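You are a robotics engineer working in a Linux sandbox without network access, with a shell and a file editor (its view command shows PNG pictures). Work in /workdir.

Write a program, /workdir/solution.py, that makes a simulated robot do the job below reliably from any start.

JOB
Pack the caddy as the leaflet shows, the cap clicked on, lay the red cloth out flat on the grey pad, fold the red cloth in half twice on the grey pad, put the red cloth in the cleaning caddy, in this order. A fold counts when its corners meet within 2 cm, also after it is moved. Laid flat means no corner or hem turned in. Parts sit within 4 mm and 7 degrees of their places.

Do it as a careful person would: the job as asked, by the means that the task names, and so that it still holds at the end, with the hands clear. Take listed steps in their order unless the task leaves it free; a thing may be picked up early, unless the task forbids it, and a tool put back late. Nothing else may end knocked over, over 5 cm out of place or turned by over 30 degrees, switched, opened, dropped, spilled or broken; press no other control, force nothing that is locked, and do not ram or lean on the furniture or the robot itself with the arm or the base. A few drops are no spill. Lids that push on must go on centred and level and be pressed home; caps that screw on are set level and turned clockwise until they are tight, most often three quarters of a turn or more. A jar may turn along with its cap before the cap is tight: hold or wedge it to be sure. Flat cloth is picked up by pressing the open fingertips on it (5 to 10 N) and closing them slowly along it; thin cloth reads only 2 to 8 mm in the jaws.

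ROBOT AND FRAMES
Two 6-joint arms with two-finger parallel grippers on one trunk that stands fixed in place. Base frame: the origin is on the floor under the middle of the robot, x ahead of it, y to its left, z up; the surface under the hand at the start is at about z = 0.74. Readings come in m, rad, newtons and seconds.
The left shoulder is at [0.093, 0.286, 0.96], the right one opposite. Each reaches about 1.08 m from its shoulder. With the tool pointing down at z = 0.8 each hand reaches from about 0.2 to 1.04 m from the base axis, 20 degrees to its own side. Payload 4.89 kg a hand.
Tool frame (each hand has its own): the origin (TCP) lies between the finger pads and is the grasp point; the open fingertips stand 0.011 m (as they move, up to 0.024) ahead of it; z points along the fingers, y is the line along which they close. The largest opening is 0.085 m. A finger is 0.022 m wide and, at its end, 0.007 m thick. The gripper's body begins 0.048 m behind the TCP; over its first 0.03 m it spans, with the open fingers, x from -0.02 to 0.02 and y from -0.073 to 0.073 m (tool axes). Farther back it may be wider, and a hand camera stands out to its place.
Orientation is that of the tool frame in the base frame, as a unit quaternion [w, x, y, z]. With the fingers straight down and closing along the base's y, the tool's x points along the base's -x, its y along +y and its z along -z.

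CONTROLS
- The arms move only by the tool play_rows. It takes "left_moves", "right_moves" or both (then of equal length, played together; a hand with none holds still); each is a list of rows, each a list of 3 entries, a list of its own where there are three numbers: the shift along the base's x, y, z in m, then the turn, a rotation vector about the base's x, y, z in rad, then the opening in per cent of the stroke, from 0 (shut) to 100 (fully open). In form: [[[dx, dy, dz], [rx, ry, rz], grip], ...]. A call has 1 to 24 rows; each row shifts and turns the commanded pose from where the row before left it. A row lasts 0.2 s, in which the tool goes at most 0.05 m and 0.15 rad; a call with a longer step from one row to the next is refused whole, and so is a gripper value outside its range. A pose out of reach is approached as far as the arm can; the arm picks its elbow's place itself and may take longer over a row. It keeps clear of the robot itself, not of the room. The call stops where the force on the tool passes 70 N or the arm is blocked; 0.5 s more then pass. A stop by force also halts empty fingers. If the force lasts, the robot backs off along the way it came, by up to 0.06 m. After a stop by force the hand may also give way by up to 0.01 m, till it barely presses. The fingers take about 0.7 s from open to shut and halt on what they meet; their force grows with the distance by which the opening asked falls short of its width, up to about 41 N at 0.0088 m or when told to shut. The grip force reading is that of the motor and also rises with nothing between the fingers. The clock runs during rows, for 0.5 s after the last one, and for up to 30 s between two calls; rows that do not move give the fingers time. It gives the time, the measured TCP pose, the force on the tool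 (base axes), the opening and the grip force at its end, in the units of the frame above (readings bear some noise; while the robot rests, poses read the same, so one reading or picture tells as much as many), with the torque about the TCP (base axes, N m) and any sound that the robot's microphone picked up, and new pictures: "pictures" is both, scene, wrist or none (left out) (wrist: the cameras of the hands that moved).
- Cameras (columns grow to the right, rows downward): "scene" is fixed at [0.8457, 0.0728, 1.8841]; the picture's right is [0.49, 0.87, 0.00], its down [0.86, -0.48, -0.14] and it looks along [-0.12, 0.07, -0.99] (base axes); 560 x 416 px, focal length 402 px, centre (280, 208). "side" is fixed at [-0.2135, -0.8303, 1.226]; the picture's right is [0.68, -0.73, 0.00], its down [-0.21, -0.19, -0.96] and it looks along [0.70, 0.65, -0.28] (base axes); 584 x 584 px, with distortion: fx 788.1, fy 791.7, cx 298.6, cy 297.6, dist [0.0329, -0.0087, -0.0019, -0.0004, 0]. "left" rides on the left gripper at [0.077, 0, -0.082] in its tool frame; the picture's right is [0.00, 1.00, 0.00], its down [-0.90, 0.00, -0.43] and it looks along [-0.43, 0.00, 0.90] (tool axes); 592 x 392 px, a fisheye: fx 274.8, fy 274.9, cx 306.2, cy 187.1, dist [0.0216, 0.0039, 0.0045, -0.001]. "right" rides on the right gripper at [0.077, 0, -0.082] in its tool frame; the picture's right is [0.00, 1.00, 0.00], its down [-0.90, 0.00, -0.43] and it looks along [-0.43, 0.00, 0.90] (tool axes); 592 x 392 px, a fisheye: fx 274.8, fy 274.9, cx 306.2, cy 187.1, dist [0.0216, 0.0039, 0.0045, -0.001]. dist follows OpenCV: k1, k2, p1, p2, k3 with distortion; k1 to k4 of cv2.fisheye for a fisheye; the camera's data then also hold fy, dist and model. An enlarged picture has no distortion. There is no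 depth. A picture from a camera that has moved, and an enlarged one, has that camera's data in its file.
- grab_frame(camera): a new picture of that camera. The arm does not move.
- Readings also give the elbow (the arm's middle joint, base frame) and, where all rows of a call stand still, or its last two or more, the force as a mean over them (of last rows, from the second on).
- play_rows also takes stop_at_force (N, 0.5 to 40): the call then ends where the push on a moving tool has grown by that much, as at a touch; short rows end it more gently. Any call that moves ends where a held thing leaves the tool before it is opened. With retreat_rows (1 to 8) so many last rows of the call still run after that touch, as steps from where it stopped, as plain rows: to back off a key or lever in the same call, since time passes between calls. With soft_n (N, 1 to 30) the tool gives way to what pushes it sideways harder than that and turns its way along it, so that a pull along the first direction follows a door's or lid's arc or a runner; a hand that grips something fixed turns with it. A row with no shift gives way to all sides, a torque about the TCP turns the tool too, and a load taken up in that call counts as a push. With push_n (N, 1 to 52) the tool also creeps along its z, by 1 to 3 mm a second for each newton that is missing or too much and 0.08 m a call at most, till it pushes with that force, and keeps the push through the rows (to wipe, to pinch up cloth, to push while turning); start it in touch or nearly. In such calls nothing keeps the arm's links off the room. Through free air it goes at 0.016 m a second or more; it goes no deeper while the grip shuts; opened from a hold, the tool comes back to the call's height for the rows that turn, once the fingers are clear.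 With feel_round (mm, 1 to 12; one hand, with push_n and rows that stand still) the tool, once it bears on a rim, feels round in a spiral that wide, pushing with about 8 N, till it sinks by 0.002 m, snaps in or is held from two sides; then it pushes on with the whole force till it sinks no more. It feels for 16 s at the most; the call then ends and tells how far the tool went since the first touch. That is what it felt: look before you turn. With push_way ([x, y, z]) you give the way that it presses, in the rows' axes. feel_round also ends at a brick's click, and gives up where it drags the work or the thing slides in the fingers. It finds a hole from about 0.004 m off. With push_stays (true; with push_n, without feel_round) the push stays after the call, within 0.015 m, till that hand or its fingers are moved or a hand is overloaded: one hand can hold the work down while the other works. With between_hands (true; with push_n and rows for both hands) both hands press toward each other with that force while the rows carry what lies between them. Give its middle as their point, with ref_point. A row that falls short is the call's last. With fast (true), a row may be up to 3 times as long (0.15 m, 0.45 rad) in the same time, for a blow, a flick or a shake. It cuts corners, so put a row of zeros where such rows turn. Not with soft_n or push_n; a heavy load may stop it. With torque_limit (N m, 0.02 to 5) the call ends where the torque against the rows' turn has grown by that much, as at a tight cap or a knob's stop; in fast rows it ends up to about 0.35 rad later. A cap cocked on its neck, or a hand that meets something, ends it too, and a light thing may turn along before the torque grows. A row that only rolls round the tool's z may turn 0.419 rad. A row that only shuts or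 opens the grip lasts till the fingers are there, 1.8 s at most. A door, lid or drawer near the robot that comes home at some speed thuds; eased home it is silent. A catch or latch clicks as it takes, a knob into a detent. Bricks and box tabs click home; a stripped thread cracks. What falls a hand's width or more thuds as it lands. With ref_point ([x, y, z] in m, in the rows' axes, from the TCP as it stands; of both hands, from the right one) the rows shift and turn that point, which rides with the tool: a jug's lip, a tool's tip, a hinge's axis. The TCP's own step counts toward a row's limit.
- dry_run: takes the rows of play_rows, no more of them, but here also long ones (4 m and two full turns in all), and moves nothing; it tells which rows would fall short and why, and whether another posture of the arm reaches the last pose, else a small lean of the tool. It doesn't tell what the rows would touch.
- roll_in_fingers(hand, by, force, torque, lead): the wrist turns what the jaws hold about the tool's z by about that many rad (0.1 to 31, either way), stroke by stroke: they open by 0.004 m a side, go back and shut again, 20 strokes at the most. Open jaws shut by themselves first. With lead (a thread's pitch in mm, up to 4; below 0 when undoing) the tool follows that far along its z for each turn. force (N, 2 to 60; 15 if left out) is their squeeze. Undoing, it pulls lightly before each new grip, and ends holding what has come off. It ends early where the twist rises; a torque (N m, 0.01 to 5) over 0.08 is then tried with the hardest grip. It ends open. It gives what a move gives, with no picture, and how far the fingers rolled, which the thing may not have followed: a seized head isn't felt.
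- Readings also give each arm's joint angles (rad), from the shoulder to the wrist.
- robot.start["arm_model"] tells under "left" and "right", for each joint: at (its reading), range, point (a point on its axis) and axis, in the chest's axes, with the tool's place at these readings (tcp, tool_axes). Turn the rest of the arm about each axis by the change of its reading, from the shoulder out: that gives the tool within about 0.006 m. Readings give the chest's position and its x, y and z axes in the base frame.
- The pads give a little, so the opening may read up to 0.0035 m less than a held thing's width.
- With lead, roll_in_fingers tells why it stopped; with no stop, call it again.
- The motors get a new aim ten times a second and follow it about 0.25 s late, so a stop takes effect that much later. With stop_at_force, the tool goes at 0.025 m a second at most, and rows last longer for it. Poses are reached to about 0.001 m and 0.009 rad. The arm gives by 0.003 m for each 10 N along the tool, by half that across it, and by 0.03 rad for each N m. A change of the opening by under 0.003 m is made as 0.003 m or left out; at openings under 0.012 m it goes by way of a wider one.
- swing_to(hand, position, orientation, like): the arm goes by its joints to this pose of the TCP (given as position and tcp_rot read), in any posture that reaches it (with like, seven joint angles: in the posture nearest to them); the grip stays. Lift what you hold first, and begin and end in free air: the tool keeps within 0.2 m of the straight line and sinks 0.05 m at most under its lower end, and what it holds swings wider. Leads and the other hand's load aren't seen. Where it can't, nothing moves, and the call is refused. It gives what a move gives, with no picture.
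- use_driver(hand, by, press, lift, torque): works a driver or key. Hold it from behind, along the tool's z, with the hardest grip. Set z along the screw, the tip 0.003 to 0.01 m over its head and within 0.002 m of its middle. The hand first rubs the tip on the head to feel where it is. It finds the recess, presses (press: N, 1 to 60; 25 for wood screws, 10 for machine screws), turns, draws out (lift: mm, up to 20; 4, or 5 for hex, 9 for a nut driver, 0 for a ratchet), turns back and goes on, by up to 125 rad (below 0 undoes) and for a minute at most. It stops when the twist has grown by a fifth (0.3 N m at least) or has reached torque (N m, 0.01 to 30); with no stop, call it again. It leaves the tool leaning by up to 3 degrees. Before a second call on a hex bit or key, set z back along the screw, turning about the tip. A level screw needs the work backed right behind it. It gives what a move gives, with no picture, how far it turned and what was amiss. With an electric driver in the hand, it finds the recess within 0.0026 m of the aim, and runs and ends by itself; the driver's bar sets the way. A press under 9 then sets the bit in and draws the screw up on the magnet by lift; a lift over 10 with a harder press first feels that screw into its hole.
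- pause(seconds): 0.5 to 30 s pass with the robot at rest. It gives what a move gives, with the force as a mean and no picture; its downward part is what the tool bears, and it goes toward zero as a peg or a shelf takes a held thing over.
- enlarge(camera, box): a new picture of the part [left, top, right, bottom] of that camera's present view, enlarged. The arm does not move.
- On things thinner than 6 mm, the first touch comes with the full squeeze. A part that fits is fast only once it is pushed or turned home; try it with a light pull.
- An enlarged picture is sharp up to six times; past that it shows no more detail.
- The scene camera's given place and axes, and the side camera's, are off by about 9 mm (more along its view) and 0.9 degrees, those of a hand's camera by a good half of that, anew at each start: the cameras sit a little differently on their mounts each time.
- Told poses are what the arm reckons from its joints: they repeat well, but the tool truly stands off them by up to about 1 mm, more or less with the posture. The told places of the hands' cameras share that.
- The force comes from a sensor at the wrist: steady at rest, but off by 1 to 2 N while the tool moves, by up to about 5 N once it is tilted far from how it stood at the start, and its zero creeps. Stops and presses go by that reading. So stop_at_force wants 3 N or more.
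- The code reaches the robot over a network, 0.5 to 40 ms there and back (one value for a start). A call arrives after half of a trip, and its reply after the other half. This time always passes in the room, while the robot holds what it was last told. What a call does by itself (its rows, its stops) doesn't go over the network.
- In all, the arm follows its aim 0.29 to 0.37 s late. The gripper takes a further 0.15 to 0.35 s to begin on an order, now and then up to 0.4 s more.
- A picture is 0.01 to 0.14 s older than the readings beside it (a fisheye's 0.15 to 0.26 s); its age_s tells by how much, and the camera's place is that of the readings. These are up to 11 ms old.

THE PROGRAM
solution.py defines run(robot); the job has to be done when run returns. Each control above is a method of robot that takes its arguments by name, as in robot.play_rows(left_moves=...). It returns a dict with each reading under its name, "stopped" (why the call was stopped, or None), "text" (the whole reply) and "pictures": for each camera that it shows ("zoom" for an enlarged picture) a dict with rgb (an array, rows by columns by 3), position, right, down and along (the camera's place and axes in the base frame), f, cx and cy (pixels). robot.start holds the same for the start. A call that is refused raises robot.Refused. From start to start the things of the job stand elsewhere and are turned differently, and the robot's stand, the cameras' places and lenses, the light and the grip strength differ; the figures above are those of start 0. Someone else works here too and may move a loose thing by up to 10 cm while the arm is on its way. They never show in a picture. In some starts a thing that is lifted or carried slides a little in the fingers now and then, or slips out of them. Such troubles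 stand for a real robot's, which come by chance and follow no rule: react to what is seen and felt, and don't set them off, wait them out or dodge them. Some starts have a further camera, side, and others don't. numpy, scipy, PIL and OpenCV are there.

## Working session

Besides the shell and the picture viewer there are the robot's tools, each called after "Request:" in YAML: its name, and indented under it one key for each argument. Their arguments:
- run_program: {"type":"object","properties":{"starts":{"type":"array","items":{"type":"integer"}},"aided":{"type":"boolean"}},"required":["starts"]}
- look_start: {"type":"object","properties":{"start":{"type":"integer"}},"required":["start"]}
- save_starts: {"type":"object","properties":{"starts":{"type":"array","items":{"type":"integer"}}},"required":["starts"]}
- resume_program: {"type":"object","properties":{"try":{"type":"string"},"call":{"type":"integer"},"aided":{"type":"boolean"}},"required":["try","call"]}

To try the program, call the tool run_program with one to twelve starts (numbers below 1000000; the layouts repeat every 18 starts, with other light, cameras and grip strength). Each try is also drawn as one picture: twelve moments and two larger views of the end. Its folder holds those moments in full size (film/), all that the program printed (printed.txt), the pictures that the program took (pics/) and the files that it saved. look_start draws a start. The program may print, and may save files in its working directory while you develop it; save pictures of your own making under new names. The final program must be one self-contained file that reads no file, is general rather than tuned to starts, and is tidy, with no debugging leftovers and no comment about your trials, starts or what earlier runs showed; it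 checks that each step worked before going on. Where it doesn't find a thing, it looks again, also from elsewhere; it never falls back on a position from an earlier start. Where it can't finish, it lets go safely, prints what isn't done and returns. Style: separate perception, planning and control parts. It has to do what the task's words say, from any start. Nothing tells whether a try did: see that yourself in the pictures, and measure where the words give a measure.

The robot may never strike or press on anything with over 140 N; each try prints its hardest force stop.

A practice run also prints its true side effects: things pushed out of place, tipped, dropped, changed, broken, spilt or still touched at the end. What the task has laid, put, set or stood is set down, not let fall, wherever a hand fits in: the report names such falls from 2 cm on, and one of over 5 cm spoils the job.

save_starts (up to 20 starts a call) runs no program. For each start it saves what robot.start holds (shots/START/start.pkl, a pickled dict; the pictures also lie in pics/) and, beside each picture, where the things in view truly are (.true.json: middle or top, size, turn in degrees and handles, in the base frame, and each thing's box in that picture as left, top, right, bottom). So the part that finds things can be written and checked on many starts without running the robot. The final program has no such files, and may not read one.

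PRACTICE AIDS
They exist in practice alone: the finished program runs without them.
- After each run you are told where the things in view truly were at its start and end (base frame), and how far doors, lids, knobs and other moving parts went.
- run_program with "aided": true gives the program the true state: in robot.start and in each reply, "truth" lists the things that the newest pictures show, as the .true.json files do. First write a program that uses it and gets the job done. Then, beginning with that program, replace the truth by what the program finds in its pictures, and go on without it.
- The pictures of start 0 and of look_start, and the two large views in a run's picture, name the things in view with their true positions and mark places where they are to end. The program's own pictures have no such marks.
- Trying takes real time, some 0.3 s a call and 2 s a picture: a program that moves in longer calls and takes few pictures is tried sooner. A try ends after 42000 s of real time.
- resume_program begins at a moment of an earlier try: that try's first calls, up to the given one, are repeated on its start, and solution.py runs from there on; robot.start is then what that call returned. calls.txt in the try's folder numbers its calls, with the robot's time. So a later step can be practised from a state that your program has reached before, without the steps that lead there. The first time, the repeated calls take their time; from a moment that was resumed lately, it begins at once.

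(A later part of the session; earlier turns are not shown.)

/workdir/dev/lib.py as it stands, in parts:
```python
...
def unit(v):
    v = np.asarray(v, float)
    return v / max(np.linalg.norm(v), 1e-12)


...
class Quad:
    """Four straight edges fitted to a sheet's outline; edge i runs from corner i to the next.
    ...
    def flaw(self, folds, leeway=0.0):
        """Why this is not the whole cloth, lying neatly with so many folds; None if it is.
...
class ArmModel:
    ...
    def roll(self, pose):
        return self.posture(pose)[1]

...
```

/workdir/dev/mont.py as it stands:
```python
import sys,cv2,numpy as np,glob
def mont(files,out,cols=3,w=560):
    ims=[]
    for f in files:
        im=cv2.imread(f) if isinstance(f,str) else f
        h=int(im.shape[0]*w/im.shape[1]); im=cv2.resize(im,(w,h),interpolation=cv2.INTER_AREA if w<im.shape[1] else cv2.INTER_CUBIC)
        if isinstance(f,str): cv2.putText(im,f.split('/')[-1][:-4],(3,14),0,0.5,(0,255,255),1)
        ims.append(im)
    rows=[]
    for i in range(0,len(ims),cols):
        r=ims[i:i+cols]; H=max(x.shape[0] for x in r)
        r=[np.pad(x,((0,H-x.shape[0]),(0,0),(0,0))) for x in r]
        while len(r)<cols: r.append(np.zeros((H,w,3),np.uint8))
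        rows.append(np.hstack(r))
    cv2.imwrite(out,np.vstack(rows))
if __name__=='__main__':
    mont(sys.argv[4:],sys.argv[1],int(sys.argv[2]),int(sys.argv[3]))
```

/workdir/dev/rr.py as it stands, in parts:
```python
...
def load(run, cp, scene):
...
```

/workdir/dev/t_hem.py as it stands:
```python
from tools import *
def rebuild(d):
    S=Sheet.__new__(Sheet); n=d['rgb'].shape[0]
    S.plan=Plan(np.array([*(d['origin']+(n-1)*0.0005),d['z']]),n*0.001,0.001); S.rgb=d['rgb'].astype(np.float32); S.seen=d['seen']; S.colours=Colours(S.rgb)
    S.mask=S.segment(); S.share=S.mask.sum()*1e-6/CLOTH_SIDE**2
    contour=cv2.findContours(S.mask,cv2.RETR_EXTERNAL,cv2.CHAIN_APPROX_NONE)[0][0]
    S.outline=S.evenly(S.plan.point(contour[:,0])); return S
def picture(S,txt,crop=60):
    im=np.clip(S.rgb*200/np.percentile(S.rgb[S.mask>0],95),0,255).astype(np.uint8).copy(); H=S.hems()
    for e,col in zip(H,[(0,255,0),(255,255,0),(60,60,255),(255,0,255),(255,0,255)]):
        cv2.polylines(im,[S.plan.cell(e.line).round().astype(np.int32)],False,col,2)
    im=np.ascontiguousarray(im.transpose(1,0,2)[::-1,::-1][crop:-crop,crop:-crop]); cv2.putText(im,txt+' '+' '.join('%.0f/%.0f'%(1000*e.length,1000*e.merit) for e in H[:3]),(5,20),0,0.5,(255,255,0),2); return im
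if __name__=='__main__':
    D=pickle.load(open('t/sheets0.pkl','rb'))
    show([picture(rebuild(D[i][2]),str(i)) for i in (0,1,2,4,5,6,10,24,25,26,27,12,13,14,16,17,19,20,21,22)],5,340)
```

View /workdir/v/a.png

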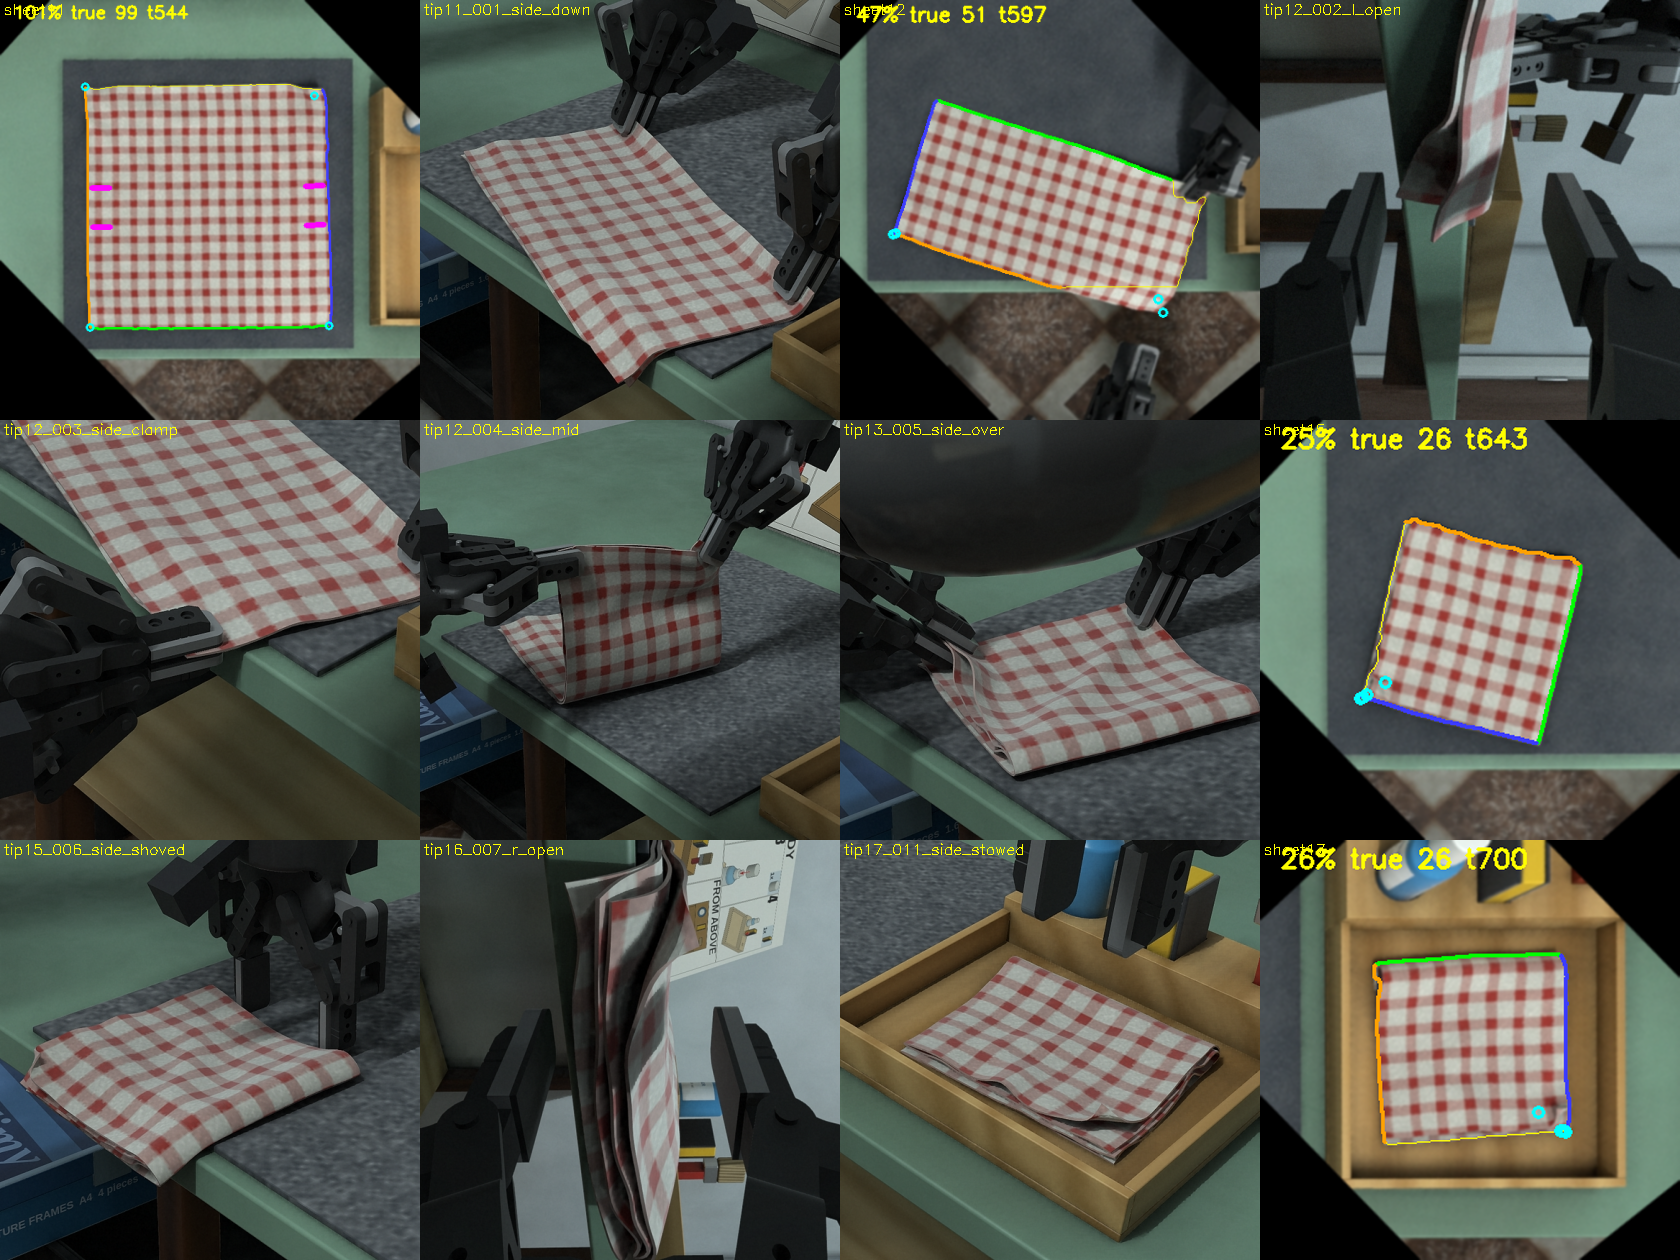

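```bash
cd /workdir/dev; cat src/40_cloth.py; cat t_flat.py | head -40
```

```text
# ======================================================================================
# Perception: the cloth
# ======================================================================================

CLOTH_SIDE = 0.296
# With no, one and two folds: the limits of the sides along and across the first fold, and of unevenness.
LIMITS = (((0.288, 0.308), (0.288, 0.308), 0.008),
          ((0.284, 0.307), (0.138, 0.156), 0.01),
          ((0.126, 0.163), (0.138, 0.163), 0.014))


def disc(radius):
    return cv2.getStructuringElement(cv2.MORPH_ELLIPSE, (2 * radius + 1,) * 2)


class Edge:
    """A stretch of the cloth's outline, with a point for each millimetre and the cloth on its left."""

    def __init__(self, line, merit=0.0):
        self.line, self.merit = line, merit
        self.length = Sheet.STEP * (len(line) - 1)

    def at(self, run):
        """The point this far along, and the way out of the cloth there."""
        index = int(np.clip(run / Sheet.STEP, 0, len(self.line) - 1))
        near = self.line[max(index - 22, 0):index + 23]
        return self.line[index], np.cross(unit(near[-1] - near[0]), UP)


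def straight_edge(points, origin, out):
    """The outward normal and the offset of the line through points that face about this way from the origin."""
    side = np.cross(UP, out)
    depth, across, weights = (points - origin) @ out, (points - origin) @ side, np.ones(len(points))
    if len(points) < 20:
        raise Trouble("an edge of the cloth is not to be seen")
    for scale in (0.008, 0.004, 0.002, 0.002):
        slope, offset = np.polyfit(across, depth, 1, w=weights)
        inside = offset + slope * across - depth
        weights = 1 / (1 + (inside / np.where(inside > 0, scale, 2 * scale)) ** 2)
    normal = unit(out - slope * side)
    return normal, normal @ (origin + offset * out)


def meeting(first, second, height):
    """Where two straight edges meet."""
    return at_height(np.linalg.solve([first[0][:2], second[0][:2]], [first[1], second[1]]), height)


class Sheet:
    """The cloth as one view shows it, laid onto a level plane; share is how much of it lies open."""

    STEP = 0.001

    def __init__(self, view, centre, size, table):
        self.plan = Plan(centre, size, self.STEP)
        self.rgb = cv2.GaussianBlur(self.plan.picture(view), (0, 0), 0.8)
        self.colours = Colours(self.rgb)
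        self.seen = self.plan.seen(view) & within(table, self.plan.points, -0.004)
        self.mask = self.segment()
        self.share = self.mask.sum() * (self.STEP / CLOTH_SIDE) ** 2
        self.outline = np.zeros((0, 3))
        if self.share:
            contour = cv2.findContours(self.mask, cv2.RETR_EXTERNAL, cv2.CHAIN_APPROX_NONE)[0][0]
            self.outline = self.evenly(self.plan.point(contour[:, 0]))

    def segment(self):
        """The checks that are red or pink, and the white ones among and beside them."""
        colours = self.colours
        pink = cv2.morphologyEx((colours.pink & self.seen).astype(np.uint8), cv2.MORPH_OPEN, disc(1))
        labels, count = ndimage.label(cv2.morphologyEx(pink, cv2.MORPH_CLOSE, disc(10)))
        sizes = np.bincount(labels.ravel(), minlength=2)[1:]
        if sizes.max() * self.STEP ** 2 < 0.001:
            return np.zeros_like(pink)
        core = ndimage.binary_fill_holes(labels == 1 + sizes.argmax()).astype(np.uint8)
        weight = (core & pink).astype(np.float32)
        red = self.rgb[..., 0]
        usual = cv2.blur(red * weight, (61, 61)) / (cv2.blur(weight, (61, 61)) + 1e-6)
        white = ((red > 0.72 * usual) & (colours.redness > -0.1) & ~colours.wood & ~colours.yellow
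                 & (cv2.dilate(core, disc(22)) > 0) & self.seen)
        mask = cv2.morphologyEx((white | (weight > 0)).astype(np.uint8), cv2.MORPH_OPEN, disc(1))
        mask = cv2.morphologyEx(mask | cv2.erode(core, disc(5)), cv2.MORPH_CLOSE, disc(2))
        labels, _ = ndimage.label(mask)
        return ndimage.binary_fill_holes(
            labels == 1 + np.bincount(labels.ravel())[1:].argmax()).astype(np.uint8)

    def evenly(self, points):
        """A closed line, smoothed, counterclockwise and with a point for each millimetre."""
        points = ndimage.gaussian_filter1d(points, 1.2, axis=0, mode="wrap")
        if np.cross(points - points.mean(0), np.roll(points, -1, 0) - points)[:, 2].sum() < 0:
            points = points[::-1]
        points = np.vstack([points, points[:1]])
        run = np.append(0.0, np.cumsum(np.linalg.norm(np.diff(points, axis=0), axis=1)))
        return np.column_stack([np.interp(np.arange(0, run[-1], self.STEP), run, c) for c in points.T])

    def bends(self, reach=16):
        """By how much the outline turns left round each of its points."""
        line = self.outline
        ahead, behind = np.roll(line, -reach, 0) - line, line - np.roll(line, reach, 0)
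        return np.arctan2(np.cross(behind, ahead)[:, 2], (behind * ahead).sum(1))

    def alignment(self):
        """0 to 1 for each point of the outline: how well the checks run along it, as at a hem."""
        line = ndimage.gaussian_filter1d(self.outline, 6, axis=0, mode="wrap")
        inward = np.cross(UP, np.roll(line, -1, 0) - np.roll(line, 1, 0))
        inward /= np.linalg.norm(inward, axis=1, keepdims=True)
        cells = self.plan.cell(line[:, None] + np.arange(0.003, 0.0245, self.STEP)[:, None] * inward[:, None])
        strip = cv2.remap(self.colours.redness.astype(np.float32), *np.float32(cells.transpose(2, 0, 1)),
                          cv2.INTER_LINEAR)

        def along(values):
            return ndimage.uniform_filter1d(values, 43, axis=0, mode="wrap")

        base = along(strip).mean(1) ** 2
        stripes = along(strip).var(1) * np.maximum(along(strip.mean(1) ** 2) - base, 0.0)
        return 2 * np.sqrt(stripes) / (along((strip ** 2).mean(1)) - base + 1e-9)

    def hems(self):
        """Stretches of the outline that are hems rather than folds, the best first."""
        count, bends = len(self.outline), self.bends()
        peaks = (bends == ndimage.maximum_filter1d(bends, 21, mode="wrap")) & (bends > 0.55)
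        worth = np.clip(self.alignment() - 0.55, -0.2, 0.25) / 0.25
        worth[peaks & (bends > 1.15) | (bends < -1.0)] = -count
        line, peaks, hems = np.vstack([self.outline] * 3), np.flatnonzero(np.tile(peaks, 3)), []
        first, size = np.meshgrid(np.arange(count, 2 * count, 2), np.arange(60, min(300, count // 2), 2))
        early, late = line[first + 30] - line[first], line[first + size] - line[first + size - 30]
        least = 0.7 if self.share > 0.35 else 0.15
        straight = (early * late).sum(-1) > least * (early ** 2).sum(-1)
        while first.size:
            total = np.cumsum(np.tile(worth, 3))
            merits = np.where(straight, total[first + size] - total[first - 1], 0.0)
            if merits.max() < 25:
                break
            a, b = first.flat[merits.argmax()], (first + size).flat[merits.argmax()]
            worth[np.arange(a, b) % count] = -count
            a = min(peaks[(peaks > a - 36) & (peaks < a + 10)], key=lambda i: abs(i - a), default=a)
            b = min(peaks[(peaks < b + 36) & (peaks > b - 10)], key=lambda i: abs(i - b), default=b)
            hems.append(Edge(line[a:b + 1], self.STEP * merits.max()))
        return hems

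    def tips(self, shunned=None):
        """Where the outline juts out; first what looks like a corner and is far from the shunned point."""
        bends, aligned = self.bends(25), self.alignment()
        peaks = np.flatnonzero((bends == ndimage.maximum_filter1d(bends, 41, mode="wrap")) & (bends > 0.5))
        scores = np.minimum(bends, 1.6) + np.roll(aligned, 28) + np.roll(aligned, -28)
        if shunned is not None:
            scores += 10 * np.linalg.norm(self.outline - shunned, axis=1)
        return self.outline[peaks[np.argsort(-scores[peaks])]]

    def ends(self):
        """The two points of the outline that lie farthest apart."""
        points = self.outline[::3]
        return points[list(np.unravel_index(cdist(points, points).argmax(), (len(points),) * 2))]

    def at(self, layer, points):
        """What a layer of the plan holds at these points."""
        cells = np.clip(self.plan.cell(points).round().astype(int), 0, len(layer) - 1)
        return layer[cells[:, 1], cells[:, 0]]

    def in_view(self, points):
        """Which of the points are well away from the table's edge and from what hides the cloth."""
        return self.at(cv2.erode(self.seen.astype(np.uint8), disc(6)), points) > 0

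    def breadth(self, origin, out, beyond):
        """How broad the cloth is from this far on, going from the origin in the direction out."""
        line = self.outline[(self.outline - origin) @ out > beyond]
        return np.ptp(line @ np.cross(UP, out)) if len(line) else 0.0

    def end(self, corner, out, way):
        """The Pose of the doubled cloth's end that faces about out: at its corners, with x toward its spine."""
        line = self.outline[self.in_view(self.outline)]
        inward, onward = (corner - line) @ out, (line - corner) @ way
        end = straight_edge(line[(np.abs(inward) < 0.025) & (np.abs(onward - 0.075) < 0.055)], corner, out)
        hem = straight_edge(line[(np.abs(onward) < 0.025) & (np.abs(inward - 0.05) < 0.03)], corner, -way)
        return Pose(meeting(end, hem, corner[2]), turn(UP * (bearing(way) + bearing(end[0]) - bearing(out))))

    def depth(self, points):
        """How far inside the outline the points lie; below zero outside."""
        return (np.where(self.at(self.mask, points) > 0, 1.0, -1.0)
                * cdist(np.asarray(points)[:, :2], self.outline[:, :2]).min(1))


class Quad:
    """Four straight edges fitted to a sheet's outline; edge i runs from corner i to the next.

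    Edge 0 faces away from the robot. blunt tells how far each corner lies from the cloth,
    and lacking adds by how much an obtuse corner falls short of a square's.
    """

    def __init__(self, sheet):
        self.sheet, line, shown = sheet, sheet.outline, sheet.in_view(sheet.outline)
        middle, _, angle = cv2.minAreaRect((1000 * line[:, :2]).astype(np.float32))
        middle, edges = at_height(np.array(middle) / 1000, sheet.plan.z), []
        for quarter in range(4):
            out = heading(wrap(math.radians(angle), math.pi / 2) + quarter * math.pi / 2)
            depth, across = (line - middle) @ out, np.abs((line - middle) @ np.cross(UP, out))
            near = (depth > 0.6 * depth.max()) & (across < 0.85 * across.max())
            edges.append(straight_edge(line[near & shown if (near & shown).sum() > 40 else near], middle, out))
        self.outs, offsets = map(np.array, zip(*edges))
        self.corners = np.array([meeting(edges[i - 1], edges[i], middle[2]) for i in range(4)])
        self.middle = self.corners.mean(0)
        self.lengths = np.linalg.norm(np.roll(self.corners, -1, 0) - self.corners, axis=1)
        self.blunt = cdist(self.corners, line).min(1) * sheet.in_view(self.corners)
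        self.lacking = self.blunt + CLOTH_SIDE * np.maximum((self.outs * np.roll(self.outs, 1, 0)).sum(1), 0.0)
        self.rim, self.strays = line[shown], np.abs((offsets - line[shown] @ self.outs.T).min(1))
        self.ragged = self.strays.max(initial=0.0)  #D

    def midpoint(self, edge):
        return (self.corners[edge] + self.corners[(edge + 1) % 4]) / 2

    def flaw(self, folds, leeway=0.0):
        """Why this is not the whole cloth, lying neatly with so many folds; None if it is.

        The first fold lies at edge 0; while it is the only one, a hand holds it and it may be uneven.
        """
        along, across, ragged = LIMITS[folds]
        if not all(least - leeway < side < most for side, (least, most) in zip(self.lengths, (along, across) * 2)):
            return "its sides measure %s mm" % np.round(1000 * self.lengths).astype(int).tolist()
        points, misses = np.vstack([self.rim, self.corners]), np.append(self.strays, self.blunt - 0.003)
        if misses[(points - self.middle) @ self.outs[0] < (0.035 if folds == 1 else 1.0)].max() > ragged + leeway:
            return "its outline is ragged"
        return None
import sys; sys.path.insert(0,'/workdir/dev'); sys.argv=['x']
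exec(open('/workdir/dev/fake.py').read().split('for n in map')[0])
n=3
R,room,T=t_cloth.setup(n); r2=s.Room(); r2.pad=s.Pose(room.pad.p); r2.caddy=s.Pose(room.caddy.p); r2.packed=set(s.PARTS); r2.leaflet=room.leaflet; r2.outline=np.array([[-1,0,room.pad.p[0]-0.19]])
bot=Bot(pickle.load(open(f'/workdir/shots/{n}/start.pkl','rb'))); rig=s.Rig(bot,r2); rig.move(s.PARKING)
seq=iter(['027_start3/sheet01','027_start3/sheet03','027_start3/sheet06','027_start3/sheet07','027_start3/sheet06','027_start8/sheet07','027_start8/sheet07','027_start8/sheet08','027_start8/sheet09','027_start8/sheet11'])
class Sv:
    track_caddy=staticmethod(lambda b: np.zeros(3))
    @staticmethod
    def cloth():
        fn=next(seq); S=t_cloth.rebuild(pickle.load(open(f'/workdir/runs/{fn}.pkl','rb'))); S.__class__=s.Sheet
        if 'start8' in fn: S=t_cloth.moved(S,r2.pad.p-np.array(t_cloth.setup(8)[1].pad.p))
        return S
f=s.Folder(rig,r2,Sv); q=f.lay_flat(); print(q.lengths)
```

```bash
cd /workdir/dev; grep -n "def rebuild" -A22 t_cloth.py; cat > t2.py <<'E'
from tools import *
import t_cloth,re
rows=[]
for fn in sorted(glob.glob('/workdir/runs/04[5-9]_*/sheet*.pkl')+glob.glob('/workdir/runs/05*/sheet*.pkl')):
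    d=pickle.load(open(fn,'rb')); tc=d['true']
    if len(tc)<4 or min(cdist(tc,tc)[0,2],cdist(tc,tc)[1,3])<0.36: continue
    S=t_cloth.rebuild(d)
    if S.share<0.93: continue
    try: q=Quad(S)
    except Exception as e: continue
    if q.flaw(0,0.014): continue
    k=cdist(q.corners[:,:2],tc[:,:2]).argmin(1); t=tc[k]
    sides=np.linalg.norm(np.roll(t,-1,0)-t,axis=1)
    ins=[-(t[i]-q.corners[i])@unit(q.outs[i]+q.outs[i-1]) for i in range(4)]
    print(fn[14:-4],'FLAT' if not q.flaw(0) else '    ','len',(q.lengths*1000).round().astype(int),'blunt',(q.blunt*1000).round(1),'lack',(q.lacking*1000).round().astype(int),'| ins',(1000*np.array(ins)).round().astype(int),'z',(1000*(t[:,2]-0.744)).round().astype(int),'tl',(sides*1000).round().astype(int))
E
python3 t2.py
```

```text
045_start9/sheet01 FLAT len [292 298 298 298] blunt [1.7 0.6 0.6 5.8] lack [10  1  3  6] | ins [0 3 0 5] z [1 9 5 6] tl [292 295 293 294]
046_start9/sheet01 FLAT len [292 298 298 298] blunt [1.7 0.5 0.6 5.8] lack [10  0  3  6] | ins [0 3 0 5] z [1 9 5 6] tl [292 295 293 294]
047_start39/sheet09 FLAT len [294 298 297 295] blunt [1.3 3.8 3.9 2.4] lack [1 8 4 7] | ins [0 1 4 2] z [1 1 1 1] tl [291 296 292 293]
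047_start40/sheet26 FLAT len [293 297 294 294] blunt [0.8 1.8 2.5 5.9] lack [1 3 2 9] | ins [0 2 1 5] z [ 5 14  6  1] tl [293 293 289 291]
047_start40/sheet45 FLAT len [296 292 295 298] blunt [7.9 1.5 4.9 4.6] lack [ 8  1 11  5] | ins [3 1 2 5] z [1 2 5 1] tl [296 293 287 290]
047_start41/sheet08 FLAT len [294 297 295 296] blunt [1.7 3.1 2.5 6.5] lack [ 2 11  3 15] | ins [0 2 4 5] z [ 1  1  2 11] tl [290 296 288 293]
047_start41/sheet20 FLAT len [291 295 298 299] blunt [7.3 2.9 5.8 2.3] lack [ 7 10  6  2] | ins [5 3 7 2] z [1 1 3 4] tl [289 290 290 291]
047_start42/sheet11 FLAT len [293 297 296 299] blunt [4.3 0.2 2.7 5.3] lack [7 0 4 5] | ins [3 1 1 4] z [1 4 2 7] tl [294 295 292 292]
047_start42/sheet44      len [294 299 296 297] blunt [ 0.6  2.4  3.3 11.3] lack [ 1  6  3 14] | ins [ 1 10  3 13] z [ 1 20  1  1] tl [289 288 285 288]
047_start42/sheet45      len [295 296 298 298] blunt [ 0.9  2.6  3.6 12.2] lack [ 1  6  4 12] | ins [ 1 10  3 17] z [ 1 20  1  1] tl [291 285 285 286]
047_start42/sheet46      len [295 296 298 298] blunt [ 0.9  2.6  3.6 12.3] lack [ 1  6  4 12] | ins [ 1 10  3 17] z [ 1 20  1  1] tl [291 285 285 286]
047_start43/sheet11 FLAT len [293 298 298 297] blunt [1.9 6.  2.8 2.2] lack [8 6 3 2] | ins [1 6 1 1] z [1 1 2 2] tl [290 293 294 295]
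047_start43/sheet36      len [291 296 298 298] blunt [ 2.4  2.4  4.7 14.6] lack [ 2 11  5 15] | ins [ 4  2  3 17] z [ 6  1  2 12] tl [293 292 279 283]
047_start43/sheet37      len [293 300 298 294] blunt [ 2.2  2.4  0.  13.8] lack [ 2 10  0 21] | ins [ 5  3  6 15] z [ 6  1  2 10] tl [294 290 285 277]
047_start43/sheet42      len [296 296 297 299] blunt [12.3  3.1  1.8  1.7] lack [14  3  5  2] | ins [18  4  0  0] z [1 2 2 2] tl [283 294 294 286]
047_start43/sheet43      len [297 295 297 297] blunt [11.4  3.3  2.4  1.6] lack [13  3  6  2] | ins [18  4  0  0] z [1 1 2 2] tl [284 292 295 284]
047_start43/sheet44      len [297 295 297 298] blunt [12.1  3.7  2.2  2.7] lack [12  4  5  3] | ins [18  5  0  0] z [1 1 2 1] tl [284 292 295 284]
047_start43/sheet45      len [297 295 299 297] blunt [11.7  3.7  2.2  2. ] lack [14  4  3  2] | ins [18  4  0  0] z [1 1 2 3] tl [284 293 296 284]
047_start46/sheet11 FLAT len [290 293 293 297] blunt [3.5 0.2 1.7 4.8] lack [ 4 17  2 13] | ins [2 1 3 4] z [ 5 10  6  1] tl [292 289 285 294]
047_start46/sheet36 FLAT len [290 291 297 297] blunt [5.7 0.8 3.  6.2] lack [ 6 18  3 11] | ins [ 4 -2  3  3] z [1 1 7 1] tl [292 289 289 294]
047_start47/sheet17      len [297 297 286 293] blunt [0.3 3.8 7.6 0.9] lack [ 1  4 17  3] | ins [6 2 4 1] z [18  4  3  5] tl [289 287 288 291]
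047_start47/sheet25 FLAT len [292 294 296 298] blunt [5.5 0.3 3.5 4.5] lack [10  0  9  5] | ins [2 0 2 5] z [ 1  4  3 10] tl [293 296 289 290]
047_start48/sheet20      len [295 296 276 297] blunt [ 5.7 10.1  2.1  0.5] lack [ 6 16  2 25] | ins [ 6  6  1 10] z [2 1 1 1] tl [290 286 263 294]
047_start48/sheet24      len [282 296 301 298] blunt [1.7 1.1 6.1 5.5] lack [21  1  8  6] | ins [12  0  5  6] z [14  4  3  1] tl [267 291 295 294]
047_start48/sheet28      len [284 295 301 299] blunt [3.8 0.2 6.  7.5] lack [19  1  9  7] | ins [14 -1  4  8] z [15  4  2  1] tl [268 293 289 294]
047_start48/sheet32      len [286 294 301 299] blunt [3.5 0.3 4.5 6.9] lack [18  0  9  7] | ins [14 -1  3  8] z [15  4  1  1] tl [270 292 291 293]
047_start48/sheet36      len [293 302 298 281] blunt [0.9 2.6 7.9 1.1] lack [ 1  7  8 22] | ins [0 1 7 8] z [ 3  2  1 16] tl [294 294 292 273]
047_start48/sheet40      len [298 299 290 295] blunt [ 1.9  4.6 11.6  3.3] lack [ 4  5 18  5] | ins [ 2  3 11  4] z [ 3  1 17  7] tl [296 294 274 291]
047_start48/sheet41      len [299 298 290 292] blunt [1.6 5.1 9.8 3.6] lack [ 5  5 16  5] | ins [2 4 8 3] z [ 3  1 17  7] tl [295 294 277 290]
047_start48/sheet42      len [298 298 291 293] blunt [1.9 5.7 0.  3.1] lack [5 6 5 5] | ins [2 4 8 3] z [ 3  1 17  7] tl [295 294 277 290]
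047_start48/sheet43      len [297 298 290 295] blunt [2.4 5.2 9.  3.5] lack [ 4  5 15  5] | ins [2 4 7 3] z [ 4  1 17  7] tl [295 294 278 291]
047_start51/sheet18 FLAT len [294 298 298 299] blunt [1.  2.8 3.4 6.6] lack [7 3 6 7] | ins [3 1 2 6] z [8 1 1 7] tl [292 294 290 295]
047_start53/sheet11 FLAT len [294 297 298 299] blunt [4.  0.6 3.4 2.9] lack [6 2 4 3] | ins [3 0 3 2] z [1 7 1 1] tl [293 295 294 294]
048_start54/sheet11 FLAT len [294 297 295 295] blunt [1.5 3.9 7.2 6.5] lack [2 4 7 8] | ins [1 3 8 3] z [ 4  1 11 12] tl [292 290 286 291]
048_start54/sheet26      len [287 298 296 297] blunt [ 3.1  4.4  5.6 10. ] lack [13  4  6 10] | ins [2 3 5 8] z [ 1  1  2 12] tl [283 292 290 288]
048_start54/sheet27 FLAT len [289 297 300 295] blunt [2.4 4.2 5.5 8.2] lack [11  6  5  8] | ins [2 3 5 7] z [ 1  2  2 10] tl [284 293 292 289]
048_start54/sheet28 FLAT len [289 297 298 297] blunt [2.4 4.4 5.3 8.4] lack [9 6 5 8] | ins [2 3 4 6] z [ 1  2  2 10] tl [283 293 291 291]
048_start55/sheet08 FLAT len [288 296 299 298] blunt [1.6 1.7 2.7 2.7] lack [ 2 17  3  5] | ins [1 0 2 2] z [1 2 1 1] tl [287 297 294 296]
048_start56/sheet28      len [290 299 296 296] blunt [4.5 4.2 9.3 4.2] lack [ 5 13  9 10] | ins [ 4  9 10  2] z [ 2 12  9  1] tl [283 287 286 291]
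048_start56/sheet29 FLAT len [289 297 299 297] blunt [5.3 1.6 9.5 5.2] lack [ 7 10 10  5] | ins [3 4 9 3] z [1 9 9 1] tl [287 288 288 291]
048_start56/sheet30      len [289 282 299 280] blunt [5.2 1.6 0.  0. ] lack [ 8 10  0  0] | ins [ 3  4 -3 -7] z [ 1  8  3 -7] tl [288 290 287 290]
048_start56/sheet37      len [287 298 298 296] blunt [5.4 2.3 7.6 4.3] lack [ 5 14  8  7] | ins [3 5 8 1] z [ 1 10 11  1] tl [284 291 288 292]
048_start56/sheet38      len [288 295 301 297] blunt [5.3 1.6 7.6 0. ] lack [ 9 12  8  0] | ins [4 4 7 3] z [1 8 7 1] tl [286 289 291 290]
048_start56/sheet42 FLAT len [293 293 298 300] blunt [4.5 4.  7.6 4. ] lack [ 9  5 14  4] | ins [2 4 7 3] z [1 1 9 3] tl [291 291 287 292]
048_start57/sheet11 FLAT len [291 299 300 295] blunt [0.8 6.  3.1 0. ] lack [10  6  3  0] | ins [0 7 2 2] z [1 2 1 9] tl [292 290 295 292]
048_start58/sheet26      len [292 294 296 297] blunt [16.5  0.5  5.3  6. ] lack [17  5  5  6] | ins [26 -3  2  6] z [20  6  1  1] tl [275 294 287 282]
048_start58/sheet27      len [280 289 291 284] blunt [6.9 2.4 0.  3. ] lack [ 7 29  0 24] | ins [11 -6  6  3] z [18  6  1  1] tl [275 287 282 279]
048_start58/sheet32 FLAT len [290 295 296 296] blunt [9.2 1.8 5.9 3. ] lack [ 9 11  6  5] | ins [14 -4  3  3] z [19  6  1  1] tl [281 295 290 288]
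048_start58/sheet33 FLAT len [290 293 298 295] blunt [8.7 1.7 6.1 3.4] lack [9 9 6 3] | ins [13 -3  3  4] z [19  5  1  1] tl [281 293 290 288]
048_start58/sheet34      len [286 282 289 289] blunt [8.3 2.1 0.  0. ] lack [ 8 23  0 10] | ins [12 -6 -1  2] z [18  5 -3  0] tl [279 288 284 283]
048_start58/sheet38      len [298 295 282 298] blunt [4.5 5.2 0.5 7.8] lack [ 4  5 10 15] | ins [ 6  4 -3 13] z [ 9 12  1  1] tl [290 291 273 292]
048_start58/sheet39 FLAT len [297 295 290 291] blunt [1.4 5.8 0.5 2.1] lack [ 9  6 11  2] | ins [ 3  6 -3  2] z [ 8 12  1  1] tl [291 290 291 291]
048_start59/sheet14 FLAT len [294 297 298 299] blunt [1.9 0.5 6.9 6.7] lack [ 8  1 10  7] | ins [5 2 5 6] z [12  7  2  5] tl [290 295 287 292]
048_start61/sheet08 FLAT len [294 298 293 299] blunt [3.  4.3 5.2 3.7] lack [ 3 11  5 10] | ins [2 2 6 4] z [ 1  1 13  6] tl [291 293 288 293]
048_start62/sheet11 FLAT len [293 297 299 299] blunt [8.  0.8 3.7 4.1] lack [12  3  4  4] | ins [20 -1  3  4] z [28  3  1  1] tl [282 295 293 284]
048_start64/sheet08 FLAT len [293 298 298 296] blunt [0.4 3.  3.4 1.6] lack [0 8 3 4] | ins [-1  2  4  1] z [3 1 1 1] tl [292 295 293 297]
048_start66/sheet14 FLAT len [291 297 294 295] blunt [3.  2.  3.9 4.4] lack [9 2 4 4] | ins [3 1 2 3] z [1 5 6 6] tl [293 293 288 290]
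048_start68/sheet14 FLAT len [293 294 297 298] blunt [2.5 1.3 3.  3.1] lack [ 2 15  3  8] | ins [3 1 1 2] z [1 6 5 1] tl [292 292 293 296]
```

```bash
cd /workdir/runs/048_start58; grep -v "^    t" log.txt | sed -n '/CHECKPOINT brush/,$p' | grep -E "SHEET|PLAN|SMOOTH|HUNG|SHOT|TROUB|PINCHED" | cut -c1-215 | sed -n '28,110p'
```

```text
  PLAN cost 0.2 way [-1.  0. -0.]  l [0.789 0.17  0.747] yaw -0.28 lean 0.18 draw -5 -> [0.638 0.128 0.747] swing 1.61 lean 0.18 r [0.64  0.179 0.747] yaw 0.10 lean 0.09 draw -3 -> [ 0.636 -0.021  0.747] swing 1.61 
  PINCHED ['l gap 2.1 gf 22', 'r gap 3.9 gf 21']
  HUNG span 0.158 l gap 2.1 gf 22 corner1 in tool [-21.  62.  45.] r gap 3.6 gf 22 corner0 in tool [10. -0.  3.] [array([ 0.7, -2.3,  0.8]), array([-0.2, -0.1, -0.3])]
SHEET 18  area 0.497 true 0.6 [[637, -35, 755], [653, 183, 748], [833, 202, 750], [796, -43, 764]] hems ['253/216', '121/90', '112/75'] t662 real 2593
SHEET 19  area 0.603 true 0.61 [[645, -32, 757], [650, 186, 748], [833, 202, 750], [796, -43, 764]] hems ['255/219', '151/130', '254/119', '228/102'] t677 real 2643
  PLAN cost 0.0 way [-1.  0. -0.] FLIP l [0.802 0.178 0.747] yaw 1.27 lean 0.00 draw -6 -> [0.646 0.137 0.747] swing 0.03 lean 0.00 r [ 0.791 -0.018  0.747] yaw 1.54 lean 0.00 draw 0 -> [ 0.64  -0.06   0.747] swing 
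  PINCHED ['l gap 2.3 gf 22', 'r gap 2.3 gf 22']
  HUNG span 0.198 l gap 2.3 gf 22 corner2 in tool [-31.  -8.  -5.] r gap 2.3 gf 22 corner3 in tool [ 12.  -5. -21.] [array([ 0.6, -1.6,  1. ]), array([ 0.7, -0.7, -0.4])]
SHEET 21  area 0.635 true 0.74 [[841, -116, 755], [852, 145, 763], [661, 166, 764], [645, -73, 780]] hems ['273/232', '208/169', '175/126', '143/62'] t716 real 2829
SHEET 22  area 0.761 true 0.76 [[842, -114, 758], [837, 154, 762], [660, 165, 755], [649, -84, 772]] hems ['296/245', '240/190', '232/167', '176/130'] t730 real 2860
  PLAN cost 0.0 way [-1.  0. -0.] FLIP l [0.812 0.123 0.747] yaw 1.72 lean 0.00 draw 3 -> [0.648 0.128 0.747] swing -0.01 lean 0.00 r [ 0.813 -0.094  0.747] yaw 1.35 lean 0.00 draw 5 -> [ 0.646 -0.089  0.747] swing 
  PINCHED ['l gap 2.3 gf 22', 'r gap 2.3 gf 22']
  HUNG span 0.220 l gap 2.3 gf 22 corner1 in tool [-17. -23.  20.] r gap 2.3 gf 22 corner0 in tool [ 18. -16.   7.] [array([ 0.7, -2.5,  0.7]), array([ 0.3, -0.4,  0.1])]
SHEET 24  area 0.676 true 0.78 [[659, -111, 756], [675, 148, 751], [870, 180, 755], [863, -87, 766]] hems ['272/249', '166/132', '120/104'] t774 real 3062
SHEET 25  area 0.601 true 0.66 [[591, -110, 640], [591, 170, 643], [775, 177, 755], [763, -90, 766]] hems ['292/276', '272/250', '178/146', '140/130'] t788 real 3099
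SHEET 26  area 0.992 true 0.98 [[632, -129, 745], [627, 158, 745], [921, 167, 750], [912, -107, 764]] hems ['291/275', '294/274', '300/265', '282/245'] t818 real 3160
  SMOOTH right [ 0.9266 -0.1294  0.7466] [0.0167 0.0045 0.0053 0.006 ]
  SHOT wrung 0.95 [[618, -100, 745], [601, 184, 745], [891, 181, 750], [904, -104, 761]] 0.761 ['l gap 0.0 gf 18', 'r gap 0.0 gf 18']
SHEET 27  area 0.934 true 0.94 [[617, -99, 745], [603, 183, 745], [890, 180, 750], [895, -95, 762]] hems ['287/270', '290/265', '277/263', '273/263'] t848 real 3219
  SMOOTH left [0.8877 0.1743 0.7466] [0.0069 0.0286 0.     0.0237]
  SHOT wrung 0.96 [[584, -144, 729], [585, 143, 718], [857, 157, 745], [861, -125, 762]] 0.762 ['l gap 0.0 gf 18', 'r gap 0.0 gf 17']
SHEET 28  area 0.880 true 0.96 [[583, -142, 731], [585, 143, 718], [856, 156, 749], [861, -125, 762]] hems ['293/286', '279/272', '261/251', '260/249'] t876 real 3277
  PLAN cost 0.0 way [-1.  0. -0.]  l [0.626 0.117 0.747] yaw 4.71 lean 0.00 draw 0 -> [0.65  0.137 0.747] swing -0.00 lean 0.00 r [ 0.626 -0.116  0.747] yaw 4.71 lean 0.00 draw -0 -> [ 0.65  -0.096  0.747] swing -0.
  PINCHED ['l gap 2.1 gf 21', 'r gap 2.3 gf 22']
  HUNG span 0.231 l gap 2.1 gf 22 corner1 in tool [ 29. -10.  39.] r gap 2.3 gf 22 corner0 in tool [-26.  -8.  28.] [array([ 0.6, -0.4,  0.6]), array([-0.6, -1.4, -0.5])]
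SHEET 30  area 0.699 true 0.8 [[652, -122, 753], [679, 162, 748], [868, 181, 755], [878, -100, 764]] hems ['281/274', '159/139', '161/137', '63/29'] t914 real 3414
SHEET 31  area 0.586 true 0.65 [[590, -121, 642], [599, 160, 628], [763, 181, 755], [773, -99, 763]] hems ['279/271', '292/270', '171/160', '167/146'] t928 real 3449
SHEET 32  area 0.991 true 0.98 [[632, -130, 745], [632, 160, 745], [927, 159, 750], [919, -122, 763]] hems ['293/282', '297/275', '284/274', '279/273'] t960 real 3521
  SMOOTH left [0.9251 0.1557 0.7466] [0.0093 0.0111 0.0059 0.0049]
  SHOT wrung 0.98 [[607, -156, 745], [609, 136, 745], [903, 137, 745], [894, -144, 763]] 0.763 ['l gap 0.0 gf 18', 'r gap 0.0 gf 16']
SHEET 33  area 0.989 true 0.98 [[608, -154, 745], [609, 136, 745], [902, 137, 749], [895, -144, 763]] hems ['295/282', '280/273', '294/272', '284/272'] t988 real 3577
  SMOOTH right [ 0.9018 -0.1559  0.7466] [0.0093 0.009  0.0061 0.0034]
  SHOT wrung 0.96 [[599, -132, 744], [589, 156, 741], [880, 148, 750], [886, -137, 762]] 0.762 ['l gap 0.0 gf 17', 'r gap 0.0 gf 16']
SHEET 34  area 0.940 true 0.95 [[600, -134, 744], [593, 150, 741], [881, 147, 749], [882, -132, 762]] hems ['285/278', '282/270', '276/270', '284/270'] t1016 real 3651
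  PLAN cost 0.0 way [-1.  0. -0.] FLIP l [0.852 0.116 0.747] yaw -1.57 lean 0.00 draw 1 -> [0.647 0.138 0.747] swing -0.03 lean 0.00 r [ 0.86  -0.102  0.747] yaw -1.47 lean 0.00 draw 1 -> [ 0.647 -0.08   0.747] swin
  PINCHED ['l gap 3.6 gf 3', 'r gap 2.3 gf 22']
  HUNG span 0.224 l gap 3.6 gf 3 corner2 in tool [24. 12. -0.] r gap 2.3 gf 22 corner3 in tool [ -7.  12. -13.] [array([ 0.9, -2.5,  0.7]), array([-0.5,  1.2,  0.1])]
SHEET 36  area 0.692 true 0.78 [[878, -106, 754], [864, 182, 755], [660, 165, 758], [660, -90, 773]] hems ['296/282', '180/166', '160/130', '64/28'] t1059 real 3820
SHEET 37  area 0.583 true 0.65 [[786, -100, 754], [749, 187, 755], [580, 148, 619], [599, -116, 656]] hems ['300/286', '274/172', '157/150', '155/130'] t1073 real 3861
SHEET 38  area 0.979 true 0.98 [[923, -130, 753], [921, 160, 756], [630, 160, 745], [632, -113, 745]] hems ['300/286', '293/272', '276/265', '302/244'] t1108 real 3938
  SMOOTH right [ 0.6266 -0.1256  0.7466] [0.0045 0.0052 0.01   0.0145]
  SHOT wrung 0.98 [[946, -106, 752], [949, 185, 755], [658, 184, 745], [655, -109, 745]] 0.755 ['l gap 0.0 gf 17', 'r gap 0.0 gf 17']
SHEET 39  area 0.988 true 0.98 [[946, -106, 752], [948, 185, 756], [658, 184, 745], [655, -107, 745]] hems ['302/289', '296/285', '293/272', '293/272'] t1140 real 4009
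  PLAN cost 0.3 way [1.  0.3 0. ]  l [0.806 0.167 0.747] yaw -1.59 lean 0.00 draw -0 -> [0.694 0.169 0.751] swing 0.33 lean 0.00 r [ 0.801 -0.093  0.747] yaw 1.55 lean 0.00 draw 0 -> [ 0.773 -0.079  0.751] swing 0.3
  PINCHED ['l gap 2.3 gf 22', 'r gap 2.3 gf 22']
  SHOT down 0.5 [[650, -133, 745], [578, 145, 717], [566, 148, 733], [651, -133, 747]] 0.763 ['l gap 2.3 gf 22', 'r gap 2.3 gf 22']
SHEET 40  area 0.462 true 0.5 [[650, -133, 745], [578, 145, 717], [566, 148, 733], [651, -133, 747]] hems ['272/254', '176/156', '150/133', '72/50'] t1192 real 4246
  PINCHED ['r gap 2.9 gf 22']
  SHOT clamp 0.5 [[650, -133, 745], [580, 141, 743], [565, 148, 745], [651, -133, 747]] 0.763 ['l gap 2.3 gf 22', 'r gap 2.9 gf 22']
  SHOT mid 0.29 [[648, -132, 745], [623, 14, 876], [612, 9, 885], [648, -132, 747]] 0.889 ['l gap 2.3 gf 22', 'r gap 2.9 gf 21']
SHEET 41  area 0.254 true 0.29 [[648, -132, 745], [623, 14, 876], [612, 9, 885], [648, -132, 747]] hems ['149/134', '164/115', '109/97'] t1218 real 4401
  SHOT over 0.26 [[647, -133, 745], [667, -118, 760], [659, -128, 767], [648, -134, 746]] 0.77 ['l gap 2.9 gf 21', 'r gap 2.9 gf 22']
SHEET 42  area 0.251 true 0.26 [[647, -132, 745], [663, -118, 767], [653, -131, 758], [648, -133, 746]] hems ['151/136', '150/125', '143/125', '143/120'] t1239 real 4493
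SHEET 43  area 0.251 true 0.26 [[647, -132, 745], [663, -118, 767], [653, -131, 758], [648, -133, 746]] hems ['151/136', '150/125', '143/125', '143/120'] t1239 real 4493
  SHOT shoved 0.26 [[580, -127, 722], [579, -115, 757], [570, -127, 743], [577, -127, 725]] 0.759 ['l gap 69.9 gf 0', 'r gap 21.6 gf 0']
SHEET 44  area 0.192 true 0.26 [[580, -127, 722], [579, -115, 757], [570, -127, 743], [577, -127, 725]] hems ['148/138', '144/122', '119/107', '111/90'] t1261 real 4533
  PINCHED ['r gap 4.7 gf 22']
  SHOT clamp 0.26 [[567, -121, 735], [587, -113, 760], [573, -127, 754], [569, -124, 735]] 0.76 ['l gap 69.9 gf 0', 'r gap 4.7 gf 22']
  SHOT ferry 0.07 [[790, -168, 910], [789, -135, 891], [804, -145, 908], [794, -166, 911]] 0.914 ['l gap 69.9 gf 0', 'r gap 4.7 gf 22']
  SHOT down 0.25 [[799, -368, 756], [795, -336, 764], [805, -355, 769], [798, -370, 758]] 0.774 ['l gap 69.9 gf 0', 'r gap 5.7 gf 22']
SHEET 45  area 0.247 true 0.25 [[794, -375, 747], [791, -348, 770], [803, -368, 765], [798, -376, 752]] hems ['291/171', '151/128', '150/109'] t1298 real 4678
  SHOT stowed 0.25 [[794, -375, 747], [791, -348, 770], [803, -368, 765], [798, -376, 752]] 0.775 ['l gap 69.7 gf 0', 'r gap 22.4 gf 0']
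```

```bash
cd /workdir/dev; R=../runs/048_start58; ls $R/tip*; python3 mont.py ../v/a.png 5 336 $R/sheet{22,24,25,26}.png $R/tip26*wrung.png $R/sheet27.png $R/tip27*wrung.png $R/sheet{28,29,30,31,32}.png $R/tip32*wrung.png $R/sheet33.png $R/tip33*wrung.png $R/sheet{34,36,37,38,39}.png
```

```text
../runs/048_start58/tip26_001_side_wrung.png
../runs/048_start58/tip27_002_side_wrung.png
../runs/048_start58/tip32_003_side_wrung.png
../runs/048_start58/tip33_004_side_wrung.png
../runs/048_start58/tip38_005_side_wrung.png
../runs/048_start58/tip39_006_side_down.png
../runs/048_start58/tip40_007_r_open.png
../runs/048_start58/tip40_008_side_clamp.png
../runs/048_start58/tip40_009_side_mid.png
../runs/048_start58/tip41_010_side_over.png
../runs/048_start58/tip43_011_side_shoved.png
../runs/048_start58/tip44_012_r_open.png
../runs/048_start58/tip44_013_side_clamp.png
../runs/048_start58/tip44_014_side_ferry.png
../runs/048_start58/tip44_015_side_down.png
../runs/048_start58/tip45_016_side_stowed.png
```

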